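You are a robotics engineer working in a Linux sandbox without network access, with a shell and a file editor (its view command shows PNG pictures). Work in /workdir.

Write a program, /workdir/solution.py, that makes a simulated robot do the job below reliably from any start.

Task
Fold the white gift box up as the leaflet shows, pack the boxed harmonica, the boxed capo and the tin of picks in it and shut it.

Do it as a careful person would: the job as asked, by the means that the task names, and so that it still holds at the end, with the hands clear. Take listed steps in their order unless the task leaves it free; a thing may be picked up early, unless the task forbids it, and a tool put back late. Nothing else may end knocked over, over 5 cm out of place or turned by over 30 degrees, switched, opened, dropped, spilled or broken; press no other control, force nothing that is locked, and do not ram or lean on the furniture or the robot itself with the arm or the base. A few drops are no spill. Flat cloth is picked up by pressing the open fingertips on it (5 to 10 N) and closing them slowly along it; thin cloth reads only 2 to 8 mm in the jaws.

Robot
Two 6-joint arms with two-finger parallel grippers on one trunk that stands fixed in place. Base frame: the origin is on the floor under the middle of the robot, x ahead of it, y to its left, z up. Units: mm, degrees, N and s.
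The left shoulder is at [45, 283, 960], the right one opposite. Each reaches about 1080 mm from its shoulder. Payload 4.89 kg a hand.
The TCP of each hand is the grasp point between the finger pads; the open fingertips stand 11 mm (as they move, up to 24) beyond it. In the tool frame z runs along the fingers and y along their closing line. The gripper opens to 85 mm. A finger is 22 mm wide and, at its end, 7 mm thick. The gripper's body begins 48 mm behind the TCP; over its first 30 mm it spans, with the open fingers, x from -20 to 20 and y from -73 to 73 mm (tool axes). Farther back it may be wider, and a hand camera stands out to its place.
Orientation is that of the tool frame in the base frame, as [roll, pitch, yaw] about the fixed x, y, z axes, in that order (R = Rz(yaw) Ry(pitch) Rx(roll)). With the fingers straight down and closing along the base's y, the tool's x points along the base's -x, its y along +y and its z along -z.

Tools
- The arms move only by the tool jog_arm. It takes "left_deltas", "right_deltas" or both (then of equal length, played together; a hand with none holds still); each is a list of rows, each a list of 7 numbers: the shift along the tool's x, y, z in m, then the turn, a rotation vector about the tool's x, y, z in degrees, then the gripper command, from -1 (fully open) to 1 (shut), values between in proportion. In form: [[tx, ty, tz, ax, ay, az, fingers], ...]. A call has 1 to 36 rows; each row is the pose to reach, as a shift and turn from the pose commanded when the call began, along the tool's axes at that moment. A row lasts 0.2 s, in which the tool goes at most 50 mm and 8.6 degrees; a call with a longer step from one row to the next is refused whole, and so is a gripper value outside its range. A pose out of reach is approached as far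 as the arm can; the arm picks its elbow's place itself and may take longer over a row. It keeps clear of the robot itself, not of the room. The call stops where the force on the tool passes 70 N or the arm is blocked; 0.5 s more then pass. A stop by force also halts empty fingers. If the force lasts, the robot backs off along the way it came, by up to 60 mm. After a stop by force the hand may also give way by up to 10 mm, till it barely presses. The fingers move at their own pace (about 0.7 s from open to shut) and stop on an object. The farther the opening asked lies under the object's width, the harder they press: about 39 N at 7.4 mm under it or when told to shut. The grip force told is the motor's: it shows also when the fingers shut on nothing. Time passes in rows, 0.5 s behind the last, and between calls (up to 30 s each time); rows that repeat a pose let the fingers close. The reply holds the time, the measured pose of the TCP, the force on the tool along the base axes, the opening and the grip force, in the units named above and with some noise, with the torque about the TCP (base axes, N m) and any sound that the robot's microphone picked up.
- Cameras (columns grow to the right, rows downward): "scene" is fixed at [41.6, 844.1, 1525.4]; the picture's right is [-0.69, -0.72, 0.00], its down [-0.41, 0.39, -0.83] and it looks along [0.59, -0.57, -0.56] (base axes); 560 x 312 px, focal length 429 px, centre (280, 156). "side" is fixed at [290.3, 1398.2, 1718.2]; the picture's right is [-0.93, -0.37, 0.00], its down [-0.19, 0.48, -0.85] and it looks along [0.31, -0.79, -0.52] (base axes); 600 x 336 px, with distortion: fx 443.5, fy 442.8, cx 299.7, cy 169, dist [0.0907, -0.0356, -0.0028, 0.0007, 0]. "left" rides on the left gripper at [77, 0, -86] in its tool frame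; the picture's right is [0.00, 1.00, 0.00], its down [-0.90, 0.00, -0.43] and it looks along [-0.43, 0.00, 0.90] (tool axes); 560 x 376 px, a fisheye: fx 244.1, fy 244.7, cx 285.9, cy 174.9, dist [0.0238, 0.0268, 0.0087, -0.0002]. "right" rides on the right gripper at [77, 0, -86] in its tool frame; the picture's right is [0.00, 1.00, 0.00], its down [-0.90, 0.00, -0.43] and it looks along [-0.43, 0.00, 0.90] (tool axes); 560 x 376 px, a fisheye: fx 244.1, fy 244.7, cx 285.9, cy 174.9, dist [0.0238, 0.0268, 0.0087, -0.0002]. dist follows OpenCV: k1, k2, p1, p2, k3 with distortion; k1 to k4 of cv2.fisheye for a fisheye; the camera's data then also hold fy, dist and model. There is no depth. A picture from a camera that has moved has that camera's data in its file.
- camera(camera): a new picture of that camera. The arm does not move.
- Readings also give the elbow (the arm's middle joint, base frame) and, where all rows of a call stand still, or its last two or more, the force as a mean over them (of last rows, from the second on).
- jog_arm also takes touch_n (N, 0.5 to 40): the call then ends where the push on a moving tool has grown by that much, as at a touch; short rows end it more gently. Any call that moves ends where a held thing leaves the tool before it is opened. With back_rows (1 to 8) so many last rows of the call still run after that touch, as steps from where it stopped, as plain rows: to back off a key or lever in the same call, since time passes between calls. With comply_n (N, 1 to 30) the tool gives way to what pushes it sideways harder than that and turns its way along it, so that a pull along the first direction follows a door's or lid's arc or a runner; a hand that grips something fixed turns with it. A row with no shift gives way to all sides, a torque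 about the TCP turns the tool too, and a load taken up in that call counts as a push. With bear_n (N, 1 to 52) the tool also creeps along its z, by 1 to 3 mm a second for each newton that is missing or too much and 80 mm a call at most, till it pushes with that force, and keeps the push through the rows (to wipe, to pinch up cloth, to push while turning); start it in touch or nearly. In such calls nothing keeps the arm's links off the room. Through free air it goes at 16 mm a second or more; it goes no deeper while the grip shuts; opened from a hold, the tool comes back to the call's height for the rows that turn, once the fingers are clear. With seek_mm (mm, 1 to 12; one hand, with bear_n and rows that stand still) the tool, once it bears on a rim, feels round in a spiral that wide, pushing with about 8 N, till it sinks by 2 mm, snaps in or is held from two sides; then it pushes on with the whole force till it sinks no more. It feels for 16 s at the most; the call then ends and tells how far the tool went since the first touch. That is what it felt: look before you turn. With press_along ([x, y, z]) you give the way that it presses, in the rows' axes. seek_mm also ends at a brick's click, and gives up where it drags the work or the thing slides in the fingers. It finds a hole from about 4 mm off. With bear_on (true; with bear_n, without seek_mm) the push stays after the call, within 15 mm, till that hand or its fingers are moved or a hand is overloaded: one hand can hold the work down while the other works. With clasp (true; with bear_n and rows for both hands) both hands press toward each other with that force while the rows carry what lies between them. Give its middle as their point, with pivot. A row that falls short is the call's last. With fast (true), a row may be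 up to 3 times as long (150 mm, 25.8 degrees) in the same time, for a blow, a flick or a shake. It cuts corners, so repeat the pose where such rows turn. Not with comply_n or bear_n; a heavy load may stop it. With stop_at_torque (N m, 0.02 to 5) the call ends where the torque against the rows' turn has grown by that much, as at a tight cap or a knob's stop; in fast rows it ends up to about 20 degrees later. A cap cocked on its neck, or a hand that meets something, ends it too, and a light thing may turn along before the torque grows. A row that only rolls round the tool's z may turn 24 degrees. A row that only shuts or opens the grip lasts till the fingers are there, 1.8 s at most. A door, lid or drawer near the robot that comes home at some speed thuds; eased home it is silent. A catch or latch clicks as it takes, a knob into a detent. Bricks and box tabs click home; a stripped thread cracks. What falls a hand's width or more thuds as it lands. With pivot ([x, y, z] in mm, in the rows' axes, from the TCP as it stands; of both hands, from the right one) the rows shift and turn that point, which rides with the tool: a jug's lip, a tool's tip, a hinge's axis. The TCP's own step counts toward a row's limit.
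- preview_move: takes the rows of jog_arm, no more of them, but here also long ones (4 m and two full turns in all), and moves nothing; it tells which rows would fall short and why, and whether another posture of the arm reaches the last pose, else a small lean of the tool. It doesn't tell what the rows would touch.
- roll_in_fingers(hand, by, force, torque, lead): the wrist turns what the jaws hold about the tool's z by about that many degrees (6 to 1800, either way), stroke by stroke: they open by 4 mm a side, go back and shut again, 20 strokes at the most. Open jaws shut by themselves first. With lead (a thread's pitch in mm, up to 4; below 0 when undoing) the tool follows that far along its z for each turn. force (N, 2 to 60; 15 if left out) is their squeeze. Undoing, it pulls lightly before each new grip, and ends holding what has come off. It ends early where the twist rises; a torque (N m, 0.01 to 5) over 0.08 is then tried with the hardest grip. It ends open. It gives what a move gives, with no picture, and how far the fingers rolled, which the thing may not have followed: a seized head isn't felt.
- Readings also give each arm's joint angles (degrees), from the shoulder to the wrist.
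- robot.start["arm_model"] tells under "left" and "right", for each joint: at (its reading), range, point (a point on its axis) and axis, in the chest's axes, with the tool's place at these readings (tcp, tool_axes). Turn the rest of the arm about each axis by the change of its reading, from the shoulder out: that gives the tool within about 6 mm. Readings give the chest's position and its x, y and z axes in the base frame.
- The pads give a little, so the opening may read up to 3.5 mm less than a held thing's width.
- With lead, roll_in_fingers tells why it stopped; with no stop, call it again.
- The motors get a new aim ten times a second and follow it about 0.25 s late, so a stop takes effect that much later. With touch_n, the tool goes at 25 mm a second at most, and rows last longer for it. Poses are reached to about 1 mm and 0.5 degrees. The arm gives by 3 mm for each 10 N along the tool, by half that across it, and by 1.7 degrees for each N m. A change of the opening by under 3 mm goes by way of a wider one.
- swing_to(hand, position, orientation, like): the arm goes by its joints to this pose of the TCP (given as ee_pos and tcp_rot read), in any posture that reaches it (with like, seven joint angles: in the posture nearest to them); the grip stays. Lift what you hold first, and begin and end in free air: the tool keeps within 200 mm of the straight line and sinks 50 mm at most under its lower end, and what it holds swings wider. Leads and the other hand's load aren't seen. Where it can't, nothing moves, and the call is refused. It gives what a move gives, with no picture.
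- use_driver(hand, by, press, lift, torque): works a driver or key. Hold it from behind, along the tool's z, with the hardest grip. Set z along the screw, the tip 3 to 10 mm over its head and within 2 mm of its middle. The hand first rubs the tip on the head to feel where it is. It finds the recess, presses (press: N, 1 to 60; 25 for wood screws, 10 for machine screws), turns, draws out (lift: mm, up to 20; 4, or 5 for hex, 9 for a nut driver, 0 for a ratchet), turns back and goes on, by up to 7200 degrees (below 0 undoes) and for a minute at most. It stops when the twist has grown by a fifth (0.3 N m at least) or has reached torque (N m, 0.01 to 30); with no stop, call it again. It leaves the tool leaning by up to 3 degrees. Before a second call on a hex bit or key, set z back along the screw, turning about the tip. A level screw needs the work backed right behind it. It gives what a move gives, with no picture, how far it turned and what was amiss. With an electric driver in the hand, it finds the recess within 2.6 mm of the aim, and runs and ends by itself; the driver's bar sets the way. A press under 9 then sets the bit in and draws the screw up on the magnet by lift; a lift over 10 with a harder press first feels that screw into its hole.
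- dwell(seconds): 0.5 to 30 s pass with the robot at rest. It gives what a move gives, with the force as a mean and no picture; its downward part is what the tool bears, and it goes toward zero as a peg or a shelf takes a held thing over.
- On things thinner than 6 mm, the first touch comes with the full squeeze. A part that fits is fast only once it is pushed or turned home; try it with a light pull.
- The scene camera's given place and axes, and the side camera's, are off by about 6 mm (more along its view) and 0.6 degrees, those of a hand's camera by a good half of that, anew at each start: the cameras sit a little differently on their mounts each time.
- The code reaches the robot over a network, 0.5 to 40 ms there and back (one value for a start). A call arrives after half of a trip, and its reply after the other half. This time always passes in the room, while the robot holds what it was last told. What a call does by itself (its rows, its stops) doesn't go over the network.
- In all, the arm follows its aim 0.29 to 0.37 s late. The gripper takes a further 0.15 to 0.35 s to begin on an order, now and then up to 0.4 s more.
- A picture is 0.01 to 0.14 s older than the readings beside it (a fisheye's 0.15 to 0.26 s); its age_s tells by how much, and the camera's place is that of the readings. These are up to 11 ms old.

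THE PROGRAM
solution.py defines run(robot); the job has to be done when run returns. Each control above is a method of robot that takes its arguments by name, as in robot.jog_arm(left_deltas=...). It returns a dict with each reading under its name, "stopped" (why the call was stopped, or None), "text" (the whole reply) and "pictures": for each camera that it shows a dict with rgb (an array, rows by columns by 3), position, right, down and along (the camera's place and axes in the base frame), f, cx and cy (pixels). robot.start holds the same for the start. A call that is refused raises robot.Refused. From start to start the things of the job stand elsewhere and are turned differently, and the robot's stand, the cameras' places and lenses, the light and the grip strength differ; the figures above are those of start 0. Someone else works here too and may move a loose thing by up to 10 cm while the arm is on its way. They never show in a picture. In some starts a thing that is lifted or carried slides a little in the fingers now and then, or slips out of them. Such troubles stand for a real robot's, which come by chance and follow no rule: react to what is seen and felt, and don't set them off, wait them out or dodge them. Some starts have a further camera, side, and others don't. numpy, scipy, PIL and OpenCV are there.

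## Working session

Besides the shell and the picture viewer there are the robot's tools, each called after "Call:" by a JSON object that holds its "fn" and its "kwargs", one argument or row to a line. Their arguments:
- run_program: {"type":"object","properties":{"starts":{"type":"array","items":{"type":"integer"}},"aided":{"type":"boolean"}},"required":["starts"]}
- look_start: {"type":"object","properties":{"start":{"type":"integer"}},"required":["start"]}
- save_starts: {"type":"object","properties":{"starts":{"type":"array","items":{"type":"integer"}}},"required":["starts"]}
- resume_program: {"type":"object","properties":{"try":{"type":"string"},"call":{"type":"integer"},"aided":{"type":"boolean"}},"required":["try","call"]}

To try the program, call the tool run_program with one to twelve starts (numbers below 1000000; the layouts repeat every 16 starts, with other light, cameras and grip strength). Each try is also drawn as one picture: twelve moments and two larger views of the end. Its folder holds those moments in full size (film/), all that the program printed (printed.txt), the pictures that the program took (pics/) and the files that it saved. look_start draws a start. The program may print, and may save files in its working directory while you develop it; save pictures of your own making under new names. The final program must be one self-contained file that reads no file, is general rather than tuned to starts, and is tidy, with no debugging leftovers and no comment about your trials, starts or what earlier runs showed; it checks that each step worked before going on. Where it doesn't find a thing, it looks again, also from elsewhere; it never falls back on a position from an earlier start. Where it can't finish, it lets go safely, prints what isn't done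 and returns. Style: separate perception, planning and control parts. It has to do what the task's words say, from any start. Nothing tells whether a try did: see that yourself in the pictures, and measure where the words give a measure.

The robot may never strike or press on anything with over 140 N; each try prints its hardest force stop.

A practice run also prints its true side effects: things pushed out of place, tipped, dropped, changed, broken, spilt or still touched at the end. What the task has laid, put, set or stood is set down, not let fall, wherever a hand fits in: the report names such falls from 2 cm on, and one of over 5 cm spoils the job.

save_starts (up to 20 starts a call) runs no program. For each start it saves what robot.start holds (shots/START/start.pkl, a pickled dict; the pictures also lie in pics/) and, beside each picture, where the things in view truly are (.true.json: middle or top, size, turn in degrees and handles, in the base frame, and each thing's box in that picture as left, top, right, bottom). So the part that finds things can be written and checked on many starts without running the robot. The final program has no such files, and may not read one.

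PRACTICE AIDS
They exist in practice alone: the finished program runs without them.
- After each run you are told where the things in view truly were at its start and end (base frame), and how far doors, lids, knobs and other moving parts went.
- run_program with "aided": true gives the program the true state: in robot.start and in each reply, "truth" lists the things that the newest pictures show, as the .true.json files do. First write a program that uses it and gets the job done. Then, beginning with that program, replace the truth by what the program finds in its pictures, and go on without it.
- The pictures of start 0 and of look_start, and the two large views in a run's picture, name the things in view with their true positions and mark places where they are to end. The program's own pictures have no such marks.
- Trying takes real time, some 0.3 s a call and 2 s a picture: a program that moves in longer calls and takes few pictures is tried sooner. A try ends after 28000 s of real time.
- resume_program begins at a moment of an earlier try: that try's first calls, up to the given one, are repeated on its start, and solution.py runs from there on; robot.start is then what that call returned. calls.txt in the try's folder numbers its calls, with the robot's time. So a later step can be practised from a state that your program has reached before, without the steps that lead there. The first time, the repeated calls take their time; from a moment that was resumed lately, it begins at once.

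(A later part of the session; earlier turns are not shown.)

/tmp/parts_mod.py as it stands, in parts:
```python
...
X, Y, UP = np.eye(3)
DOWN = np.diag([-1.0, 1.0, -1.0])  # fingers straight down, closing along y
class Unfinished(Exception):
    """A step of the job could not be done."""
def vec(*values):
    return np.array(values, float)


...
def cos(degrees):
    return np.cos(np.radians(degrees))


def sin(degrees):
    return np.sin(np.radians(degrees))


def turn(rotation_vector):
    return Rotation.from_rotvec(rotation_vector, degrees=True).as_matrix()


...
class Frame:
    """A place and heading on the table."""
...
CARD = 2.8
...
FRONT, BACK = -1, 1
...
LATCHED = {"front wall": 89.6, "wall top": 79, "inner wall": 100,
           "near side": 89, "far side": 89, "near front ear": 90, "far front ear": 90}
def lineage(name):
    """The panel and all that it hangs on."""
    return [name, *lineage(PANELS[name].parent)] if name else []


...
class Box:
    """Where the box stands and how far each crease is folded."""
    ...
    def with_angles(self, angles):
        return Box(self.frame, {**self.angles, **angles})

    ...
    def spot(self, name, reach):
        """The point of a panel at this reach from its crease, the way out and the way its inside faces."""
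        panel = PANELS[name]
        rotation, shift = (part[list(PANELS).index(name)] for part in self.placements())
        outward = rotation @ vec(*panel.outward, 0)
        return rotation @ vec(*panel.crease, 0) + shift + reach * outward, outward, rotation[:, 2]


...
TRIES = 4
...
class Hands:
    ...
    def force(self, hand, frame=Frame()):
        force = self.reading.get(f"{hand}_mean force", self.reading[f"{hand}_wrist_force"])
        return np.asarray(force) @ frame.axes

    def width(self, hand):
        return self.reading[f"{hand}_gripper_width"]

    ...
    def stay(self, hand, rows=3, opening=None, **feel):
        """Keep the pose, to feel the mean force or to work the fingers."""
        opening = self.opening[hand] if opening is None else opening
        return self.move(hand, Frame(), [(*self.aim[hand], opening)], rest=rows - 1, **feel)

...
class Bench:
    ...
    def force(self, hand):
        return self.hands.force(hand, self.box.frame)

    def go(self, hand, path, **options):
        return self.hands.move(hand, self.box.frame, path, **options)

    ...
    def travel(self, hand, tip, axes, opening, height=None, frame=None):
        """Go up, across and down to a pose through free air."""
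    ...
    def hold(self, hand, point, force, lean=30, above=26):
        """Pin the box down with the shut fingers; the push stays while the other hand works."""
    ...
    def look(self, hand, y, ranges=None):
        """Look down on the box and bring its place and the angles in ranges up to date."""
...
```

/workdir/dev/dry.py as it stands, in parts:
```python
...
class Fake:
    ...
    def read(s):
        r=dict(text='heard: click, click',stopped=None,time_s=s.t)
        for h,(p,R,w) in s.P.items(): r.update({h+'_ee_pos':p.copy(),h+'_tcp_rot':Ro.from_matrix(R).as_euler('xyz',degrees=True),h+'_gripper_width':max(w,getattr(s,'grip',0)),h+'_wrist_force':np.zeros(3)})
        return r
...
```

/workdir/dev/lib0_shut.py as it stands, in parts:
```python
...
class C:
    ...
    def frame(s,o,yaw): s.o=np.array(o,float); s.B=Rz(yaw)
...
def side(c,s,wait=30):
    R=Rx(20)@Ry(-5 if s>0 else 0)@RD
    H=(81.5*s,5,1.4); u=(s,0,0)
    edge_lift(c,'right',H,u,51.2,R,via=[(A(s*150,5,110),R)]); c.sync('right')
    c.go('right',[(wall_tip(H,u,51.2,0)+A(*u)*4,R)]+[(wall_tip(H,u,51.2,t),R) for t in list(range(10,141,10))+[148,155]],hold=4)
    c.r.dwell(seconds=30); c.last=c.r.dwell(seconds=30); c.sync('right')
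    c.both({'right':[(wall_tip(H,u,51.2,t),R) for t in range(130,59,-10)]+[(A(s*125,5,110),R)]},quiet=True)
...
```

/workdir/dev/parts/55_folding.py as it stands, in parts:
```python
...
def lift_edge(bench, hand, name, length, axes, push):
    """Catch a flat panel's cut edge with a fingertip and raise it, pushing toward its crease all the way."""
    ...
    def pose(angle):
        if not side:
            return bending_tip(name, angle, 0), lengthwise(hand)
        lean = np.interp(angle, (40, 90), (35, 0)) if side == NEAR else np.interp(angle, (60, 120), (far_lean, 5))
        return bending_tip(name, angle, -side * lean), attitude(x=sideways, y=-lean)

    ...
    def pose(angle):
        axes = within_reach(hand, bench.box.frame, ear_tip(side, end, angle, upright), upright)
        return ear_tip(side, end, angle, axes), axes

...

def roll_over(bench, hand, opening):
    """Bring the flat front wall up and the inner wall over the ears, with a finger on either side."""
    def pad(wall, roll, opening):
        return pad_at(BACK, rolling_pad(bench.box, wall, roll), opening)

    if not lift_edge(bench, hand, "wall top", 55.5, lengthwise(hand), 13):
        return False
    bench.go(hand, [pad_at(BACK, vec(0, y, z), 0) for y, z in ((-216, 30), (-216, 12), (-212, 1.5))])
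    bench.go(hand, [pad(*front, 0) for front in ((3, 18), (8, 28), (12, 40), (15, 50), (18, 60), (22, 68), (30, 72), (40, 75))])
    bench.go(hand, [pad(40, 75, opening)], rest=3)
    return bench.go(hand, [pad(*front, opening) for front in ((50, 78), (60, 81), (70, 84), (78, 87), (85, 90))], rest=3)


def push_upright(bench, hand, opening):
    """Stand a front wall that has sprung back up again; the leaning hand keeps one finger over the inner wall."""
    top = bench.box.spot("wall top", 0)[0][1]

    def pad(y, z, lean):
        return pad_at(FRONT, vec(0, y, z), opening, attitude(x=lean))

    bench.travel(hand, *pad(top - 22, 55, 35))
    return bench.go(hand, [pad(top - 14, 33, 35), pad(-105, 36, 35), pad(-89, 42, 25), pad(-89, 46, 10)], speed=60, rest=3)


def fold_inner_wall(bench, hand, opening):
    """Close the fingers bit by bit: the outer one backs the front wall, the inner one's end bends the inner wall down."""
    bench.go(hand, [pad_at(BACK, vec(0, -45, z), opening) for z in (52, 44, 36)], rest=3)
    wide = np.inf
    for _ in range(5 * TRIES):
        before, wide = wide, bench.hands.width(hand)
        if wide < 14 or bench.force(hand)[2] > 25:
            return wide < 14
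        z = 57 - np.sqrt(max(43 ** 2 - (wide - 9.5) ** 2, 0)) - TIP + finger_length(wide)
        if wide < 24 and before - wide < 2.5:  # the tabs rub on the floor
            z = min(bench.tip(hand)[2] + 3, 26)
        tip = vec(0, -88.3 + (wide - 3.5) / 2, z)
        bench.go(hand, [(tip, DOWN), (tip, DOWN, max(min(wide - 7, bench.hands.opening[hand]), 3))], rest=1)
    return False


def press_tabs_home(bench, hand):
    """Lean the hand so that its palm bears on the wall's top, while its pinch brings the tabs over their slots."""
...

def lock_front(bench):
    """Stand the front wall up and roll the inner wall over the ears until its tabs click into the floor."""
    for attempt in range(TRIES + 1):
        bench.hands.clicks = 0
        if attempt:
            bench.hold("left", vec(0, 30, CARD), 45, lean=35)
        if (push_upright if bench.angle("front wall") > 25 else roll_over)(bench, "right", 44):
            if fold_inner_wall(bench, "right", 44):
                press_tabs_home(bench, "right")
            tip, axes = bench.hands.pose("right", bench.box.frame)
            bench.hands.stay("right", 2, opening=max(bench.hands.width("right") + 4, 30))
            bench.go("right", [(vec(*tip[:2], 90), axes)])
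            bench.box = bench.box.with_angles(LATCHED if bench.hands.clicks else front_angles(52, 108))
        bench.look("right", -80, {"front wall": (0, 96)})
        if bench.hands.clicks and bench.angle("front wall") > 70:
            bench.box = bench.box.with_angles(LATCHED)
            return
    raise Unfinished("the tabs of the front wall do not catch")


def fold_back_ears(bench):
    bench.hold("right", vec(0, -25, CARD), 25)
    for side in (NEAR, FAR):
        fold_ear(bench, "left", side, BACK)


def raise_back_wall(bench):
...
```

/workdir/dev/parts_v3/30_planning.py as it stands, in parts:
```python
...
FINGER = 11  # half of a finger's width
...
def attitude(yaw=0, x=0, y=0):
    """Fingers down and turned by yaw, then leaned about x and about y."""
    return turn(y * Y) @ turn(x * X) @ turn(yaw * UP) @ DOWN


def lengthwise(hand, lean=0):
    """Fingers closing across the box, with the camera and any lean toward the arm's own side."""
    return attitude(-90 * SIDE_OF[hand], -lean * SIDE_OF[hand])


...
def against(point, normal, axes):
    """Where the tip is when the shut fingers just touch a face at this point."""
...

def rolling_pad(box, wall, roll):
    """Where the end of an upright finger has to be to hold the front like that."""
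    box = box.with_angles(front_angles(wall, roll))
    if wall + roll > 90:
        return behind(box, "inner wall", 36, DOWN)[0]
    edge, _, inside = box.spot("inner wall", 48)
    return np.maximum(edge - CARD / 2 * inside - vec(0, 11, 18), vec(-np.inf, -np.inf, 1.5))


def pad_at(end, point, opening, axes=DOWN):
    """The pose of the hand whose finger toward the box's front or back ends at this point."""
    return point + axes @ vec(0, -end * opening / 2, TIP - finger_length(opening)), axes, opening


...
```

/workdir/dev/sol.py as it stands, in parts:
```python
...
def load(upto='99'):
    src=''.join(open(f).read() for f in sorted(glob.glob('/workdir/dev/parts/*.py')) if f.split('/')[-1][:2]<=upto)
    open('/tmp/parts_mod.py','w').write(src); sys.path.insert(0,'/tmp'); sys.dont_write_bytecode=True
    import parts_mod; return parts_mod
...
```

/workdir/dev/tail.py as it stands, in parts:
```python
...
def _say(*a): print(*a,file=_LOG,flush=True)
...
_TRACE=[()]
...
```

```bash
cd /workdir && cp -r dev/parts dev/parts_v4 && python3 - <<'E'
p='dev/parts/55_folding.py'; s=open(p).read()
old=s[s.index('def roll_over('):s.index('def fold_inner_wall(')]
new='''def roll_over(bench, hand, opening):
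    """Bring the flat front wall up and the inner wall over the ears, with a finger on either side."""
    def pad(wall, roll, opening):
        return pad_at(BACK, rolling_pad(bench.box, wall, roll), opening)

    if not lift_edge(bench, hand, "wall top", 55.5, lengthwise(hand), 13) and front_tilt(bench.box) < 12:
        return False
    bench.go(hand, [pad_at(BACK, vec(0, y, z), 0) for y, z in ((-216, 30), (-216, 12), (-212, 1.5))])
    bench.go(hand, [pad(*front, 0) for front in ((3, 18), (8, 28), (12, 40), (15, 50), (18, 60), (22, 68), (30, 72), (40, 75))])
    bench.go(hand, [pad(40, 75, opening)], rest=3)
    is_through = bench.go(hand, [pad(*front, opening) for front in ((50, 78), (60, 81), (70, 84), (78, 87), (85, 90))], rest=3)
    return is_through and np.linalg.norm(bench.force(hand)) > 0.8


def carry_up(bench, hand):
    """Raise a front wall that has stayed down: a leaning finger feels its way under it and swings about its crease."""
    crease, leaning = Box(Frame()).spot("front wall", 0)[0], lengthwise(hand, 35)
    low = against(1.5 * UP, UP, leaning)[2]
    bench.travel(hand, vec(0, -212, low), leaning, 0)
    bench.go(hand, [(vec(0, -112, low), leaning)], touch_n=4)
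    corner = bench.tip(hand) + FINGER * vec(0, cos(35), sin(35))
    path = [(crease + turn(-angle * X) @ (corner - crease) - FINGER * vec(0, cos(lean), sin(lean)), lengthwise(hand, lean))
            for angle, lean in zip(np.linspace(0, 92 - bench.angle("front wall"), 12), np.linspace(35, 20, 12))]
    bench.go(hand, path, rest=10)
    bench.go(hand, [(tip - 25 * Y, axes) for tip, axes in path[:4:-2]])


def push_upright(bench, hand, opening):
    """Stand a front wall that has sprung back up again; the leaning hand keeps one finger over the inner wall."""
    path = [pad_at(FRONT, vec(0, y, z), opening, attitude(x=lean))
            for y, z, lean in ((-190, 34, 38), (-140, 32, 38), (-105, 43, 38), (-89, 44, 28), (-89, 46, 10))]
    bench.travel(hand, *path[0])
    return bench.go(hand, path, speed=60, rest=3)


'''
s=s.replace(old,new)
old=s[s.index('def lock_front('):s.index('def fold_back_ears(')]
new='''def lock_front(bench):
    """Stand the front wall up and roll the inner wall over the ears until its tabs click into the floor."""
    for attempt in range(2 * TRIES):
        bench.hands.clicks, is_up = 0, bench.angle("front wall") > 36
        if attempt:
            bench.hold("left", vec(0, 30, CARD), 45, lean=35)
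        if not is_up and front_tilt(bench.box) > 26:
            carry_up(bench, "right")
        elif (push_upright if is_up else roll_over)(bench, "right", 44):
            if fold_inner_wall(bench, "right", 44):
                press_tabs_home(bench, "right")
            tip, axes = bench.hands.pose("right", bench.box.frame)
            bench.hands.stay("right", 2, opening=max(bench.hands.width("right") + 4, 30))
            bench.go("right", [(vec(*tip[:2], 90), axes)])
        if bench.hands.clicks:
            bench.box = bench.box.with_angles(LATCHED)
            bench.look("right", -80, {"front wall": (0, 96)})
            if bench.angle("front wall") > 70:
                bench.box = bench.box.with_angles(LATCHED)
                return
        bench.box = bench.box.with_angles({"wall top": 20})
        bench.look("right", -80, {"front wall": (0, 70), "inner wall": (-20, 100)})
    raise Unfinished("the tabs of the front wall do not catch")


'''
s=s.replace(old,new); open(p,'w').write(s)
p='dev/parts/30_planning.py'; s=open(p).read()
s=s.replace('''def rolling_pad(''','''def front_tilt(box):
    """How far the inner wall has turned up from the table."""
    return sum(box.angles.get(name, 0) for name in lineage("inner wall"))


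def rolling_pad(''')
open(p,'w').write(s)
E
cat > dev/x3.py <<'E'
def _traced(f):
    def g(*a,**k):
        _TRACE[0]=('scene','side'); r=f(*a,**k); _TRACE[0]=(); return r
    return g
carry_up=_traced(carry_up); push_upright=_traced(push_upright)
E
X=x3.py dev/b 080_start66,080_start63 4 4
```

```text
resume /workdir/runs/080_start63 step 4 call 75
resume /workdir/runs/080_start66 step 4 call 95
```

Call:
{"fn": "resume_program", "kwargs": {
  "try": "080_start66",
  "call": 95,
  "aided": true
}}

```text
start 66: the program ran to its end; ended at 352 s after 38 calls; force stops 0; side effects: fan box is still touched; picture: runs/081_start66/film.png
truly, at the start (base frame, mm): white gift box middle [757.0, -132.0, 741.0], turned 5.0 degrees; boxed harmonica middle [740.0, 423.0, 750.0], turned -166.0 degrees; white gift box inside top [756.0, -130.0, 743.0], turned 5.0 degrees; boxed capo middle [777.0, -374.0, 749.0], turned 135.0 degrees; tin of picks middle [921.0, 388.0, 748.0], turned 145.0 degrees; white gift box left lid wing middle [639.0, 83.0, 741.0], turned to 0.0 degrees (shut 90.0, open 0.0); white gift box lid flap middle [727.0, 192.0, 741.0], turned to -0.0 degrees (shut 90.0, open 0.0); white gift box lid middle [736.0, 89.0, 741.0], turned to 0.0 degrees (shut 90.0, open 0.0); white gift box left front ear middle [659.0, -254.0, 741.0], turned to -0.0 degrees (shut 90.0, open 0.0); white gift box left side middle [649.0, -142.0, 741.0], turned to 0.0 degrees (shut 90.0, open 0.0); white gift box left back ear middle [639.0, -30.0, 741.0], turned to 0.0 degrees (shut 90.0, open 0.0); white gift box right lid wing middle [833.0, 101.0, 741.0], turned to 0.0 degrees (shut 90.0, open 0.0); white gift box back wall middle [746.0, -19.0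, 741.0], turned to -0.0 degrees (shut 90.0, open 0.0); white gift box front wall middle [767.0, -245.0, 741.0], turned to -0.0 degrees (shut 90.0, open 0.0); white gift box wall top middle [770.0, -274.0, 741.0], turned to -0.0 degrees (shut 90.0, open 0.0); white gift box inner wall middle [773.0, -304.0, 741.0], turned to -0.0 degrees (shut 90.0, open 0.0)
truly, at the end (base frame, mm): white gift box middle [725.0, -78.0, 741.0], turned 0.0 degrees; boxed harmonica middle [740.0, 423.0, 750.0], turned -166.0 degrees; white gift box inside top [725.0, -76.0, 743.0], turned 0.0 degrees; boxed capo middle [799.0, -405.0, 749.0], turned 135.0 degrees; tin of picks middle [921.0, 388.0, 748.0], turned 145.0 degrees; white gift box back wall middle [726.0, 35.0, 742.0], turned to 0.5 degrees (shut 90.0, open 0.0); white gift box left side middle [643.0, -77.0, 768.0], turned to 88.8 degrees (shut 90.0, open 0.0); white gift box right side middle [807.0, -79.0, 768.0], turned to 88.8 degrees (shut 90.0, open 0.0); white gift box left back ear middle [637.0, 35.0, 768.0], turned to -13.1 degrees (shut 90.0, open 0.0); white gift box right back ear middle [819.0, 32.0, 768.0], turned to -21.0 degrees (shut 90.0, open 0.0); white gift box inner wall middle [725.0, -158.0, 770.0], turned to 99.4 degrees (shut 90.0, open 0.0); white gift box wall top middle [725.0, -161.0, 795.0], turned to 79.7 degrees (shut 90.0, open 0.0); white gift box front wall middle [725.0, -165.0, 768.0], turned to 89.6 degrees (shut 90.0, open 0.0); white gift box left front ear middle [672.0, -161.0, 769.0], turned to 89.6 degrees (shut 90.0, open 0.0); white gift box right front ear middle [777.0, -162.0, 769.0], turned to 89.6 degrees (shut 90.0, open 0.0); white gift box lid middle [727.0, 143.0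, 742.0], turned to -0.5 degrees (shut 90.0, open 0.0)
truly, parts that move: white gift box left lid wing turns from 90 (shut) to 0 (open) degrees: 0 at the start, 0 to 0 on the way, -0 at the end; white gift box lid flap turns from 90 (shut) to 0 (open) degrees: -0 at the start, -0 to -0 on the way, 0 at the end; white gift box lid turns from 90 (shut) to 0 (open) degrees: 0 at the start, -0.5 to 0 on the way, -0.5 at the end; white gift box left front ear turns from 90 (shut) to 0 (open) degrees: -0 at the start, -27.9 to 158.8 on the way, 89.6 at the end; white gift box left side turns from 90 (shut) to 0 (open) degrees: 0 at the start, 0 to 146.6 on the way, 88.8 at the end; white gift box left back ear turns from 90 (shut) to 0 (open) degrees: 0 at the start, -27.9 to 0.1 on the way, -13.1 at the end; white gift box right lid wing turns from 90 (shut) to 0 (open) degrees: 0 at the start, 0 to 0 on the way, 0 at the end; white gift box back wall turns from 90 (shut) to 0 (open) degrees: -0 at the start, -0 to 0.5 on the way, 0.5 at the end
OK 4:352s
```

Call:
{"fn": "resume_program", "kwargs": {
  "try": "080_start63",
  "call": 75,
  "aided": true
}}

```text
start 63: the program ran to its end; ended at 329 s after 39 calls; force stops 0; side effects: fan box is still touched; picture: runs/082_start63/film.png
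truly, at the start (base frame, mm): white gift box middle [744.0, -63.0, 741.0], turned -24.0 degrees; boxed harmonica middle [667.0, 449.0, 750.0], turned 3.0 degrees; white gift box inside top [745.0, -61.0, 743.0], turned -24.0 degrees; boxed capo middle [636.0, -407.0, 749.0], turned 30.0 degrees; tin of picks middle [624.0, 325.0, 748.0], turned -91.0 degrees; white gift box inner wall middle [674.0, -220.0, 741.0], turned to -0.0 degrees (shut 90.0, open 0.0); white gift box wall top middle [686.0, -194.0, 741.0], turned to -0.0 degrees (shut 90.0, open 0.0); white gift box front wall middle [698.0, -166.0, 741.0], turned to -0.0 degrees (shut 90.0, open 0.0); white gift box left front ear middle [600.0, -121.0, 741.0], turned to -0.0 degrees (shut 90.0, open 0.0); white gift box right front ear middle [797.0, -210.0, 741.0], turned to -0.0 degrees (shut 90.0, open 0.0); white gift box left side middle [646.0, -19.0, 741.0], turned to -0.0 degrees (shut 90.0, open 0.0); white gift box left lid wing middle [747.0, 182.0, 741.0], turned to 0.0 degrees (shut 90.0, open 0.0); white gift box right side middle [843.0, -107.0, 741.0], turned to -0.0 degrees (shut 90.0, open 0.0); white gift box left back ear middle [692.0, 84.0, 741.0], turned to 0.0 degrees (shut 90.0, open 0.0); white gift box lid middle [835.0, 139.0, 741.0], turned to 0.0 degrees (shut 90.0, open 0.0)
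truly, at the end (base frame, mm): white gift box middle [672.0, -101.0, 741.0], turned 0.0 degrees; boxed harmonica middle [667.0, 449.0, 750.0], turned 3.0 degrees; white gift box inside top [672.0, -100.0, 743.0], turned 0.0 degrees; boxed capo middle [636.0, -407.0, 749.0], turned 30.0 degrees; tin of picks middle [624.0, 325.0, 748.0], turned -91.0 degrees; white gift box back wall middle [672.0, 12.0, 742.0], turned to 0.5 degrees (shut 90.0, open 0.0); white gift box left side middle [589.0, -101.0, 768.0], turned to 88.8 degrees (shut 90.0, open 0.0); white gift box right side middle [754.0, -102.0, 768.0], turned to 88.8 degrees (shut 90.0, open 0.0); white gift box left back ear middle [582.0, 11.0, 768.0], turned to -14.9 degrees (shut 90.0, open 0.0); white gift box right back ear middle [760.0, 10.0, 768.0], turned to -12.2 degrees (shut 90.0, open 0.0); white gift box inner wall middle [671.0, -181.0, 770.0], turned to 99.2 degrees (shut 90.0, open 0.0); white gift box wall top middle [671.0, -185.0, 795.0], turned to 79.9 degrees (shut 90.0, open 0.0); white gift box front wall middle [671.0, -188.0, 768.0], turned to 89.6 degrees (shut 90.0, open 0.0); white gift box left front ear middle [618.0, -184.0, 769.0], turned to 89.6 degrees (shut 90.0, open 0.0); white gift box right front ear middle [724.0, -185.0, 769.0], turned to 89.6 degrees (shut 90.0, open 0.0); white gift box lid middle [672.0, 120.0, 742.0], turned to -0.5 degrees (shut 90.0, open 0.0)
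truly, parts that move: white gift box inner wall turns from 90 (shut) to 0 (open) degrees: -0 at the start, -0 to 124 on the way, 99.2 at the end; white gift box wall top turns from 90 (shut) to 0 (open) degrees: -0 at the start, -0 to 81.6 on the way, 79.9 at the end; white gift box front wall turns from 90 (shut) to 0 (open) degrees: -0 at the start, -0.1 to 90.5 on the way, 89.6 at the end; white gift box left front ear turns from 90 (shut) to 0 (open) degrees: -0 at the start, -30.7 to 156.5 on the way, 89.6 at the end; white gift box right front ear turns from 90 (shut) to 0 (open) degrees: -0 at the start, -26.5 to 159.4 on the way, 89.6 at the end; white gift box left side turns from 90 (shut) to 0 (open) degrees: -0 at the start, -0 to 147.4 on the way, 88.8 at the end; white gift box left lid wing turns from 90 (shut) to 0 (open) degrees: 0 at the start, 0 to 0 on the way, 0 at the end; white gift box right side turns from 90 (shut) to 0 (open) degrees: -0 at the start, -0 to 145.7 on the way, 88.8 at the end
OK 4:329s
```

```bash
cd /workdir; ls runs | tail -3; dev/l 081 14 | cut -c1-150; dev/l 082 14 | cut -c1-150
```

```text
080_start72
081_start66
082_start63
 #108 311.3 r [ -0.1 -209.7 3.9] F[ 0.2 0.1 -0.9] w0
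 #109 313.5 r [ -0.4 -126.6 69.2] F[-0.7 -2.4 1. ] w0
 #110 314.9 r [ -0.4 -148. 67.6] F[-0.9 -2.3 0.8] w44
 #111 317.1 r [ -0.5 -76.5 61.4] F[ 0.9 -0.6 2. ] w44
 #112 318.9 r [ -1.2 -68. 33.2] F[-0.3 0.3 1.9] w44
 #113 320.6 r [ -1.1 -67.8 28.6] F[0.5 3.3 0.9] w37
 #114 322.2 r [ -0.9 -70. 24.1] F[-0.7 6.3 4.2] w33
 #115 324.2 r [ -0.9 -72.6 21.1] F[-0.4 4.6 4.6] w28
 #116 325.2 r [ -0.9 -74. 19.1] F[ 1.3 0.9 -0.4] w25 the held thing left the tool
 #117 326.6 r [ -0.9 -74.8 18.9] F[-1.7 2. 0.1] w23
 #118 328.2 r [ -0.6 -77.3 17.5] F[-1.8 4.8 0.5] w19
 #119 329.8 r [ -0.7 -79.7 15.5] F[-2.1 4.5 0.2] w14
 #120 332.2 r [ -0.1 -82. 13.9] F[-2.2 3.5 3.1] w10
 #121 334.1 r [ -0.2 -82.8 13.6] F[-0.5 2.7 2.3] w15
 #122 336.3 r [ -0.8 -82.3 26.3] F[-1.8 3.5 1.9] w15
 #123 337.3 r [ 0.3 -82.8 17.6] F[1.1 4.5 2.3] w15
 #124 338.9 r [ 0.3 -81.8 17.2] F[0.8 4.4 1.9] w10 the held thing left the tool
 #125 339.7 r [ 0.2 -82.5 17.1] F[1.2 4.5 1.2] w10
 #126 341.1 r [ -0.3 -82.3 15.4] F[0.6 5.2 5.6] w10
 #127 342.5 r [ -0.6 -82.3 14.6] F[ 1.1 4.6 13.8] w10
 #128 343.9 r [ -0.7 -82.5 12.2] F[ 1.5 4.7 19.1] w9 heard: click, click
 #129 344.8 r [ -0.5 -82.6 12.6] F[1.3 9.5 1.2] w10
 #130 347.0 r [ -0.7 -83. 12.8] F[0.9 2.2 2.7] w30
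 #131 348.0 r [ 1.4 -82.5 88.7] F[-0.3 -0.3 0.9] w30
 #132 351.6 r [ -2.5 -81.9 161.8] F[-0.3 0.1 -0.3] w85
LOOK #133 (725.8 -78.5 -0.5) err(0.8 -0.5 -0.5) 296/0.85 fbe=-17/-21 ffe=90/90 fs=89/89 fw=89/90 iw=100/99 nbe=-17/-13 nfe=90/90 ns=92/89 wt=78/80
 #88 287.2 r [ -0.7 -212.5 1.9] F[0.3 0.4 1.3] w0
 #89 289.4 r [ -1.3 -124.8 72.2] F[-0.9 -2.3 0.6] w0
 #90 290.8 r [ -0.9 -147.1 68.3] F[-0.7 -2.3 0.9] w44
 #91 293.0 r [ -0.7 -75.2 62.1] F[-0. -0.5 2.2] w44
 #92 294.8 r [ -2.1 -66.4 34.2] F[0.5 0.1 2.6] w44
 #93 296.4 r [ -1.8 -67.5 31.9] F[-0.4 -0.5 5.2] w39
 #94 297.5 r [ -2. -69. 28.9] F[-3.8 -0.7 2. ] w36 the held thing left the tool
 #95 298.9 r [ -0.8 -70.2 27. ] F[-5.3 -0.3 7.7] w33
 #96 300.0 r [ 0. -71.7 24.2] F[-0.8 -2.1 -0.2] w30 the held thing left the tool
 #97 301.4 r [ -0.1 -72.6 23.7] F[-0.8 -0.1 6.4] w28
 #98 303.1 r [ 0.3 -75.1 19.9] F[-0.3 1.9 4.7] w23
 #99 304.7 r [ -0.1 -77.2 18. ] F[-0.2 1.7 3.6] w18
 #100 306.3 r [ 0. -79.9 16.5] F[1.4 1.9 1.1] w14
 #101 308.1 r [ -0. -81.8 15.1] F[0.6 2.5 5.1] w9
 #102 309.9 r [ -0.4 -82.1 13. ] F[-0.1 2.3 2.7] w14
 #103 312.2 r [ -0.7 -81.6 27. ] F[-1.1 2.7 2.9] w14
 #104 313.2 r [ -0. -81.3 18. ] F[-0.9 2.5 1.7] w14
 #105 314.6 r [ -0.1 -81.9 17.2] F[0.7 2.8 0.9] w10
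 #106 316.0 r [ -0.1 -82.2 15.9] F[0.1 2.6 4.7] w9
 #107 317.4 r [ -0.5 -82.2 14.6] F[-1.1 -1.2 11. ] w9
 #108 318.9 r [ -0.6 -82. 12.9] F[-1.5 -1. 19. ] w9
 #109 320.3 r [ -0.6 -82.3 11.5] F[ 0.5 2.6 24.3] w10 heard: click, click
 #110 321.9 r [ -0.2 -82.2 14.2] F[-0.5 -2.7 0.1] w10
 #111 324.4 r [ -0.3 -82.1 14.6] F[-0.2 -0.6 -0.8] w30
 #112 325.4 r [ 0.9 -82.2 88.4] F[-0.2 0.6 0.3] w30
 #113 329.0 r [ -1.1 -79.5 162.5] F[-0.2 0.2 0. ] w85
LOOK #114 (671.7 -101.7 -0.2) err(-0.3 -0.7 -0.2) 247/0.77 fbe=-17/-12 ffe=90/90 fs=88/89 fw=90/90 iw=100/99 nbe=-17/-15 nfe=90/90 ns=89/89 wt=78/80
```

```bash
cd /workdir; cat > dev/x3.py <<'E'
def _rows(f):
    """play each waypoint as its own call, with truth"""
    def g(bench,*a,**k):
        go=bench.go
        def slow(hand,path,**o):
            if 'touch_n' in o or len(path)<4: return go(hand,path,**o)
            return all([go(hand,[p],**{**o,'rest':2}) for p in path])
        bench.go=slow; _TRACE[0]=('scene','side'); r=f(bench,*a,**k); _TRACE[0]=(); del bench.go; return r
    return g
carry_up=_rows(carry_up); push_upright=_rows(push_upright)
_roll=roll_over
def roll_over(bench,hand,opening):
    if bench.box.frame.x>700:
        lift_edge(bench, hand, "wall top", 55.5, lengthwise(hand), 13)
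        bench.go(hand,[pad_at(BACK,vec(0,y,z),0) for y,z in ((-216,30),(-216,12),(-212,1.5),(-200,10),(-185,20),(-160,22),(-150,22),(-200,30))])
    else:
        _roll(bench,hand,opening)
    return False
E
X=x3.py dev/b 080_start66,080_start63 4 4
```

```text
resume /workdir/runs/080_start63 step 4 call 75
resume /workdir/runs/080_start66 step 4 call 95
```

Call:
{"fn": "resume_program", "kwargs": {
  "try": "080_start66",
  "call": 95,
  "aided": true
}}

```text
start 66: the program ran to its end; ended at 421 s after 99 calls; force stops 0; side effects: fan box is still touched; picture: runs/083_start66/film.png
truly, at the start (base frame, mm): white gift box middle [757.0, -132.0, 741.0], turned 5.0 degrees; boxed harmonica middle [740.0, 423.0, 750.0], turned -166.0 degrees; white gift box inside top [756.0, -130.0, 743.0], turned 5.0 degrees; boxed capo middle [777.0, -374.0, 749.0], turned 135.0 degrees; tin of picks middle [921.0, 388.0, 748.0], turned 145.0 degrees; white gift box left lid wing middle [639.0, 83.0, 741.0], turned to 0.0 degrees (shut 90.0, open 0.0); white gift box lid flap middle [727.0, 192.0, 741.0], turned to -0.0 degrees (shut 90.0, open 0.0); white gift box lid middle [736.0, 89.0, 741.0], turned to 0.0 degrees (shut 90.0, open 0.0); white gift box left front ear middle [659.0, -254.0, 741.0], turned to -0.0 degrees (shut 90.0, open 0.0); white gift box left side middle [649.0, -142.0, 741.0], turned to 0.0 degrees (shut 90.0, open 0.0); white gift box left back ear middle [639.0, -30.0, 741.0], turned to 0.0 degrees (shut 90.0, open 0.0); white gift box right lid wing middle [833.0, 101.0, 741.0], turned to 0.0 degrees (shut 90.0, open 0.0); white gift box back wall middle [746.0, -19.0, 741.0], turned to -0.0 degrees (shut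 90.0, open 0.0); white gift box front wall middle [767.0, -245.0, 741.0], turned to -0.0 degrees (shut 90.0, open 0.0); white gift box wall top middle [770.0, -274.0, 741.0], turned to -0.0 degrees (shut 90.0, open 0.0); white gift box inner wall middle [773.0, -304.0, 741.0], turned to -0.0 degrees (shut 90.0, open 0.0)
truly, at the end (base frame, mm): white gift box middle [729.0, -75.0, 741.0], turned 0.0 degrees; boxed harmonica middle [740.0, 423.0, 750.0], turned -166.0 degrees; white gift box inside top [729.0, -73.0, 743.0], turned 0.0 degrees; boxed capo middle [799.0, -405.0, 749.0], turned 135.0 degrees; tin of picks middle [921.0, 388.0, 748.0], turned 145.0 degrees; white gift box back wall middle [730.0, 38.0, 742.0], turned to 0.4 degrees (shut 90.0, open 0.0); white gift box right side middle [811.0, -76.0, 768.0], turned to 88.8 degrees (shut 90.0, open 0.0); white gift box left side middle [647.0, -75.0, 768.0], turned to 88.8 degrees (shut 90.0, open 0.0); white gift box left back ear middle [641.0, 37.0, 768.0], turned to -13.1 degrees (shut 90.0, open 0.0); white gift box right back ear middle [822.0, 35.0, 768.0], turned to -20.9 degrees (shut 90.0, open 0.0); white gift box inner wall middle [729.0, -155.0, 770.0], turned to 99.4 degrees (shut 90.0, open 0.0); white gift box wall top middle [729.0, -159.0, 795.0], turned to 79.7 degrees (shut 90.0, open 0.0); white gift box front wall middle [729.0, -162.0, 768.0], turned to 89.6 degrees (shut 90.0, open 0.0); white gift box right front ear middle [782.0, -159.0, 769.0], turned to 89.6 degrees (shut 90.0, open 0.0); white gift box left front ear middle [676.0, -158.0, 769.0], turned to 89.6 degrees (shut 90.0, open 0.0); white gift box lid middle [730.0, 146.0, 742.0], turned to -0.4 degrees (shut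 90.0, open 0.0)
truly, parts that move: white gift box left lid wing turns from 90 (shut) to 0 (open) degrees: 0 at the start, 0 to 0 on the way, 0 at the end; white gift box lid flap turns from 90 (shut) to 0 (open) degrees: -0 at the start, -0 to -0 on the way, -0 at the end; white gift box lid turns from 90 (shut) to 0 (open) degrees: 0 at the start, -0.4 to 0 on the way, -0.4 at the end; white gift box left front ear turns from 90 (shut) to 0 (open) degrees: -0 at the start, -0 to 91 on the way, 89.6 at the end; white gift box left side turns from 90 (shut) to 0 (open) degrees: 0 at the start, 0 to 88.8 on the way, 88.8 at the end; white gift box left back ear turns from 90 (shut) to 0 (open) degrees: 0 at the start, -13.2 to 0 on the way, -13.1 at the end; white gift box right lid wing turns from 90 (shut) to 0 (open) degrees: 0 at the start, 0 to 0 on the way, 0 at the end; white gift box back wall turns from 90 (shut) to 0 (open) degrees: -0 at the start, -0 to 0.4 on the way, 0.4 at the end
OK 4:421s
```

```bash
cd /workdir; dev/l 083 13 | sed -E 's/ (ls|rs|ns|fs)=[-0-9/]+//g; s/\(\[.*//' | cut -c1-150
```

```text
 #107 308.1 r [ 1. -215.5 7.4] F[0.6 0.3 0.5] w0
 #108 312.5 r [ -1.5 -198.4 30.3] F[-0.2 -0. 0.1] w0
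 #109 316.1 r [ -0.1 -79.7 162.6] F[ 0.2 0.3 -0.1] w85
LOOK #110 (727.0 -73.3 0.2) err(-0.0 -0.3 0.2) 344/0.87 fbe=-17/-21 ffe=85/85 fw=1/-0 iw=20/41 nbe=-17/-13 nfe=85/84 wt=21/2
 #111 318.6 l [-0.1 29.9 26.4] F[0.4 0.1 0.2] w0
 #112 321.1 r [ -0.7 -161.8 157.4] F[-0. -0.4 0.2] w85
 #113 323.3 l [ 0.5 27.8 29.6] F[ 1. -1. 0.2] w0
 #114 325.4 l [-1.4 32.2 8.8] F[ 0.3 -0.1 -0.1] w0 TOUCH
 #115 329.4 l [-0.9 31.8 8.3] F[-10.2 4.3 39.6] w0
 #116 332.8 r [ 3.2 -211.7 5.8] F[-0.4 0.1 0.8] w0 ‖ iw=40 wt=2 
 #118 335.7 r [ 1.2 -164.5 6.8] F[ 0.2 -0. -0.1] w0 TOUCH ‖ fw=2 iw=48 wt=6 
 #120 336.9 r [ 1.3 -164.7 7.8] F[-0.2 -0.6 -0.3] w0 ‖ fw=2 iw=46 wt=6 
 #122 338.1 r [ 0.7 -163.4 17.6] F[-0.2 -1.3 -0.6] w0 ‖ fw=10 iw=46 wt=6 
 #124 339.3 r [ 0.3 -159.2 27.3] F[ 0.1 -1.7 -1.8] w0 ‖ fw=17 iw=49 wt=7 
 #126 340.6 r [ -0.9 -155.3 35.9] F[ 1. -2. -1.1] w0 ‖ fw=24 iw=50 wt=8 
 #128 341.8 r [ -0.2 -149.5 44.8] F[-0.6 -2. -1. ] w0 ‖ fw=30 iw=53 wt=8 
 #130 343.0 r [ -0. -141.1 52.1] F[ 0.1 -2.2 -0.3] w0 ‖ fw=37 iw=57 wt=9 
 #132 344.2 r [ -0.1 -132.9 57.1] F[ 1. -2.6 0.5] w0 ‖ fw=44 iw=60 wt=9 
 #134 345.4 r [ -0.2 -123.1 61.3] F[-0.5 -2.4 1.2] w0 ‖ fw=52 iw=62 wt=10 
 #136 346.7 r [ -1. -113.8 65.2] F[ 0. -2.1 0.8] w0 ‖ fw=60 iw=62 wt=10 
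 #138 347.9 r [ -0.8 -103.7 67.2] F[-0.5 -2.2 1.2] w0 ‖ fw=68 iw=63 wt=10 
 #140 349.1 r [ -0.4 -95.2 68.5] F[ 0.9 -1.4 1.3] w0 ‖ fw=74 iw=62 wt=10 
 #142 350.4 r [ -0.8 -85.9 68.4] F[ 0. -1.5 1.7] w0 ‖ fw=81 iw=62 wt=10 
 #144 351.6 r [ 1.2 -109.5 65.5] F[-1.2 -1.6 2.5] w0 ‖ fw=60 iw=69 wt=10 
 #146 352.9 r [ 2.4 -128.8 66. ] F[-0. -0.8 0.5] w0 ‖ fw=52 iw=49 wt=7 
 #148 354.2 r [ 2.5 -147.4 61.7] F[-0. -0.2 -0. ] w0 ‖ fw=39 iw=41 wt=5 
 #150 355.4 r [ 2. -166.1 49.4] F[ 0.1 -0. -0.2] w0 ‖ fw=38 iw=41 wt=5 
 #152 358.5 r [ 0.6 -81.3 160.1] F[-0.2 0.2 0.2] w85
LOOK #153 (727.5 -75.7 -0) err(-0.5 -1.7 -0) 322/0.91 fbe=-17/-21 ffe=86/85 fw=44/38 iw=11/41 nbe=-17/-13 nfe=86/84 wt=21/5
 #154 360.9 l [-1.1 32.4 29.1] F[ 0. -0.8 -0.5] w0
 #155 363.6 r [ -0.8 -158. 157.7] F[-0. -0.2 -0.3] w85
 #156 365.8 l [-0.6 29.4 31.1] F[-0.3 -0.4 0. ] w0
 #157 367.8 l [ 0.4 30.8 9. ] F[-0.8 0.4 1.8] w0 TOUCH
 #158 371.8 l [ 0.6 30.8 8.1] F[-10.8 4.7 39.5] w0
 #159 376.4 r [ 1.3 -171.9 48.3] F[ 0.3 0.1 -0.7] w44 ‖ fw=38 iw=41 wt=5 
 #161 377.6 r [ -0.8 -171.3 45.1] F[-0.4 0.1 -0.2] w44 ‖ fw=38 iw=41 wt=5 
 #163 379.7 r [ -0.8 -123.5 44. ] F[ 0.3 -3.4 6.6] w45 ‖ fw=62 iw=69 wt=11 
 #165 381.5 r [ -2.5 -86.3 53.2] F[ 0.7 -2.2 1.6] w44 ‖ fw=90 iw=54 wt=9 
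 #167 382.9 r [ -1.7 -68.6 52.3] F[ 0.4 -1.5 1.6] w44 ‖ fw=90 iw=72 wt=12 
 #169 384.5 r [ -1.4 -66.8 46.3] F[ 0. -0.9 2.6] w44 ‖ fw=90 iw=88 wt=14 
 #171 386.6 r [ -1.6 -66.3 32.2] F[0. 0. 2.1] w44
 #172 388.2 r [ -1.4 -67.7 29.3] F[ 0.7 -0.3 4. ] w40
 #173 389.2 r [ -1.3 -68.9 26.9] F[-0.1 -1.8 1.1] w37 the held thing left the tool
 #174 390.6 r [ -1.1 -69.9 26.3] F[-4.8 -0.6 4.6] w35
 #175 392.2 r [ -0.2 -71.5 24.2] F[-3.5 1.5 6. ] w31
 #176 393.6 r [ -0.1 -73.5 22.4] F[-1.9 0.9 5.6] w27
 #177 395.0 r [ 0. -75.3 20.3] F[-1.4 1.2 5.6] w24
 #178 396.6 r [ 0.2 -77. 18.1] F[2.3 3.2 2.2] w21
 #179 398.3 r [ -0.1 -79.1 16.7] F[2.2 2.9 0.7] w16
 #180 400.5 r [ -0.1 -81.3 15. ] F[1.2 2. 1.5] w11
 #181 402.1 r [ 0.1 -82.7 14.4] F[-0.9 1.3 4.3] w9
 #182 403.9 r [ 0.1 -82.6 12.4] F[-0.7 1.7 2.5] w15
 #183 406.1 r [ 0. -82.3 27.8] F[-1.6 3.4 2.3] w15
 #184 407.1 r [ 0. -82.1 18.9] F[-0.3 2.1 2.1] w15
 #185 408.6 r [ 0.2 -82.1 17.8] F[-0.3 1.6 2. ] w11
 #186 410.0 r [ 0. -82.5 15.6] F[ 1.2 -0.5 5.9] w10
 #187 411.4 r [ -0.3 -82.5 14.7] F[-1.1 0.1 12. ] w10
 #188 412.8 r [ -0.5 -82.5 13.9] F[-1.4 0.1 18.8] w9
 #189 414.2 r [ -0.7 -82.6 12.1] F[-1.4 0.1 23.1] w10 heard: click, click
 #190 415.0 r [ -0.4 -82.4 13. ] F[-1.1 -1.8 -0.4] w10
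 #191 416.4 r [ -0.1 -82.8 14.2] F[-0.2 -0.8 -0.6] w30
 #192 417.4 r [ -1.4 -82.1 91.3] F[-0.1 -0.7 0.2] w30
 #193 421.0 r [ 0.7 -80. 159.2] F[ 0.1 -0.4 -0.2] w85
LOOK #194 (729.3 -76.1 -0.4) err(0.3 -1.1 -0.4) 283/0.82 fbe=-17/-21 ffe=90/90 fw=90/90 iw=100/99 nbe=-17/-13 nfe=90/90 wt=78/80
```

```bash
cd /workdir && python3 - <<'E'
p='dev/parts/55_folding.py'; s=open(p).read()
s=s.replace('''np.linspace(0, 92 - bench.angle("front wall"), 12)''','''np.linspace(0, 102 - bench.angle("front wall"), 12)''')
s=s.replace('''    bench.go(hand, [(tip - 25 * Y, axes) for tip, axes in path[:4:-2]])
''','''    bench.go(hand, [(path[-1][0] + vec(0, -90, 10), leaning)])
''')
s=s.replace("((-190, 34, 38), (-140, 32, 38), (-105, 43, 38), (-89, 44, 28), (-89, 46, 10))","((-190, 34, 45), (-140, 33, 45), (-105, 42, 45), (-89, 43, 30), (-89, 46, 10))")
open(p,'w').write(s)
E
cat > dev/x3.py <<'E'
def _tr(f):
    def g(*a,**k): _say('CALL',f.__name__); return f(*a,**k)
    return g
carry_up=_tr(carry_up); push_upright=_tr(push_upright)
_roll=roll_over; _once=[1]
def roll_over(bench,hand,opening):
    if not _once: _say('CALL roll_over'); return _roll(bench,hand,opening)
    _once.pop(); kind='ABCDE'[int(abs(bench.hands.robot.start['left_ee_pos'][0])*10)%5]; _say('KIND',kind)
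    if kind in 'BC':
        _roll(bench,hand,opening)
        if kind=='C':
            fold_inner_wall(bench,hand,44); tip=bench.tip(hand); bench.hands.stay(hand,2,opening=30); bench.go(hand,[(vec(*tip[:2],90),DOWN)])
        return False
    lift_edge(bench, hand, "wall top", 55.5, lengthwise(hand), 13)
    if kind=='A': bench.go(hand,[pad_at(BACK,vec(0,y,z),0) for y,z in ((-216,30),(-216,12),(-212,1.5),(-200,10),(-185,20),(-160,22),(-150,22),(-200,30))])
    if kind=='E':
        bench.go(hand, [pad_at(BACK, vec(0, y, z), 0) for y, z in ((-216, 30), (-216, 12), (-212, 1.5))])
        bench.go(hand, [pad_at(BACK,rolling_pad(bench.box,*front),0) for front in ((3, 18), (8, 28), (12, 40), (15, 50), (18, 60), (22, 68), (30, 72), (40, 75),(50,78))])
    return False
E
python3 - <<'E'
import pickle,glob
out={}
for d in sorted(glob.glob('/workdir/shots/*')):
    s=pickle.load(open(d+'/start.pkl','rb')); out.setdefault('ABCDE'[int(abs(s['left_ee_pos'][0])*10)%5],[]).append(int(d.split('/')[-1]))
for k,v in sorted(out.items()): print(k,sorted(v))
E
X=x3.py dev/b 4
```

```text
A [1, 3, 11, 13, 1000, 1004, 1007, 1015, 1021, 1023, 1024, 1033, 1044, 1048, 1052, 1068, 1077, 1082, 1085]
B [0, 6, 7, 1003, 1013, 1014, 1018, 1019, 1027, 1034, 1036, 1039, 1040, 1047, 1059, 1063, 1065, 1072, 1075, 1083, 1084, 1087, 1088, 1089]
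C [8, 12, 1001, 1006, 1010, 1012, 1016, 1028, 1031, 1032, 1038, 1041, 1043, 1054, 1056, 1058, 1060, 1071, 1076, 1081, 1086, 1090, 1091, 1095, 1096, 1098]
D [4, 5, 9, 10, 15, 1008, 1011, 1025, 1029, 1030, 1046, 1050, 1053, 1057, 1066, 1067, 1069, 1079, 1092, 1093, 1097, 1099]
E [2, 14, 1002, 1005, 1009, 1017, 1020, 1022, 1026, 1035, 1037, 1042, 1045, 1049, 1051, 1055, 1061, 1062, 1064, 1070, 1073, 1074, 1078, 1080, 1094]
```

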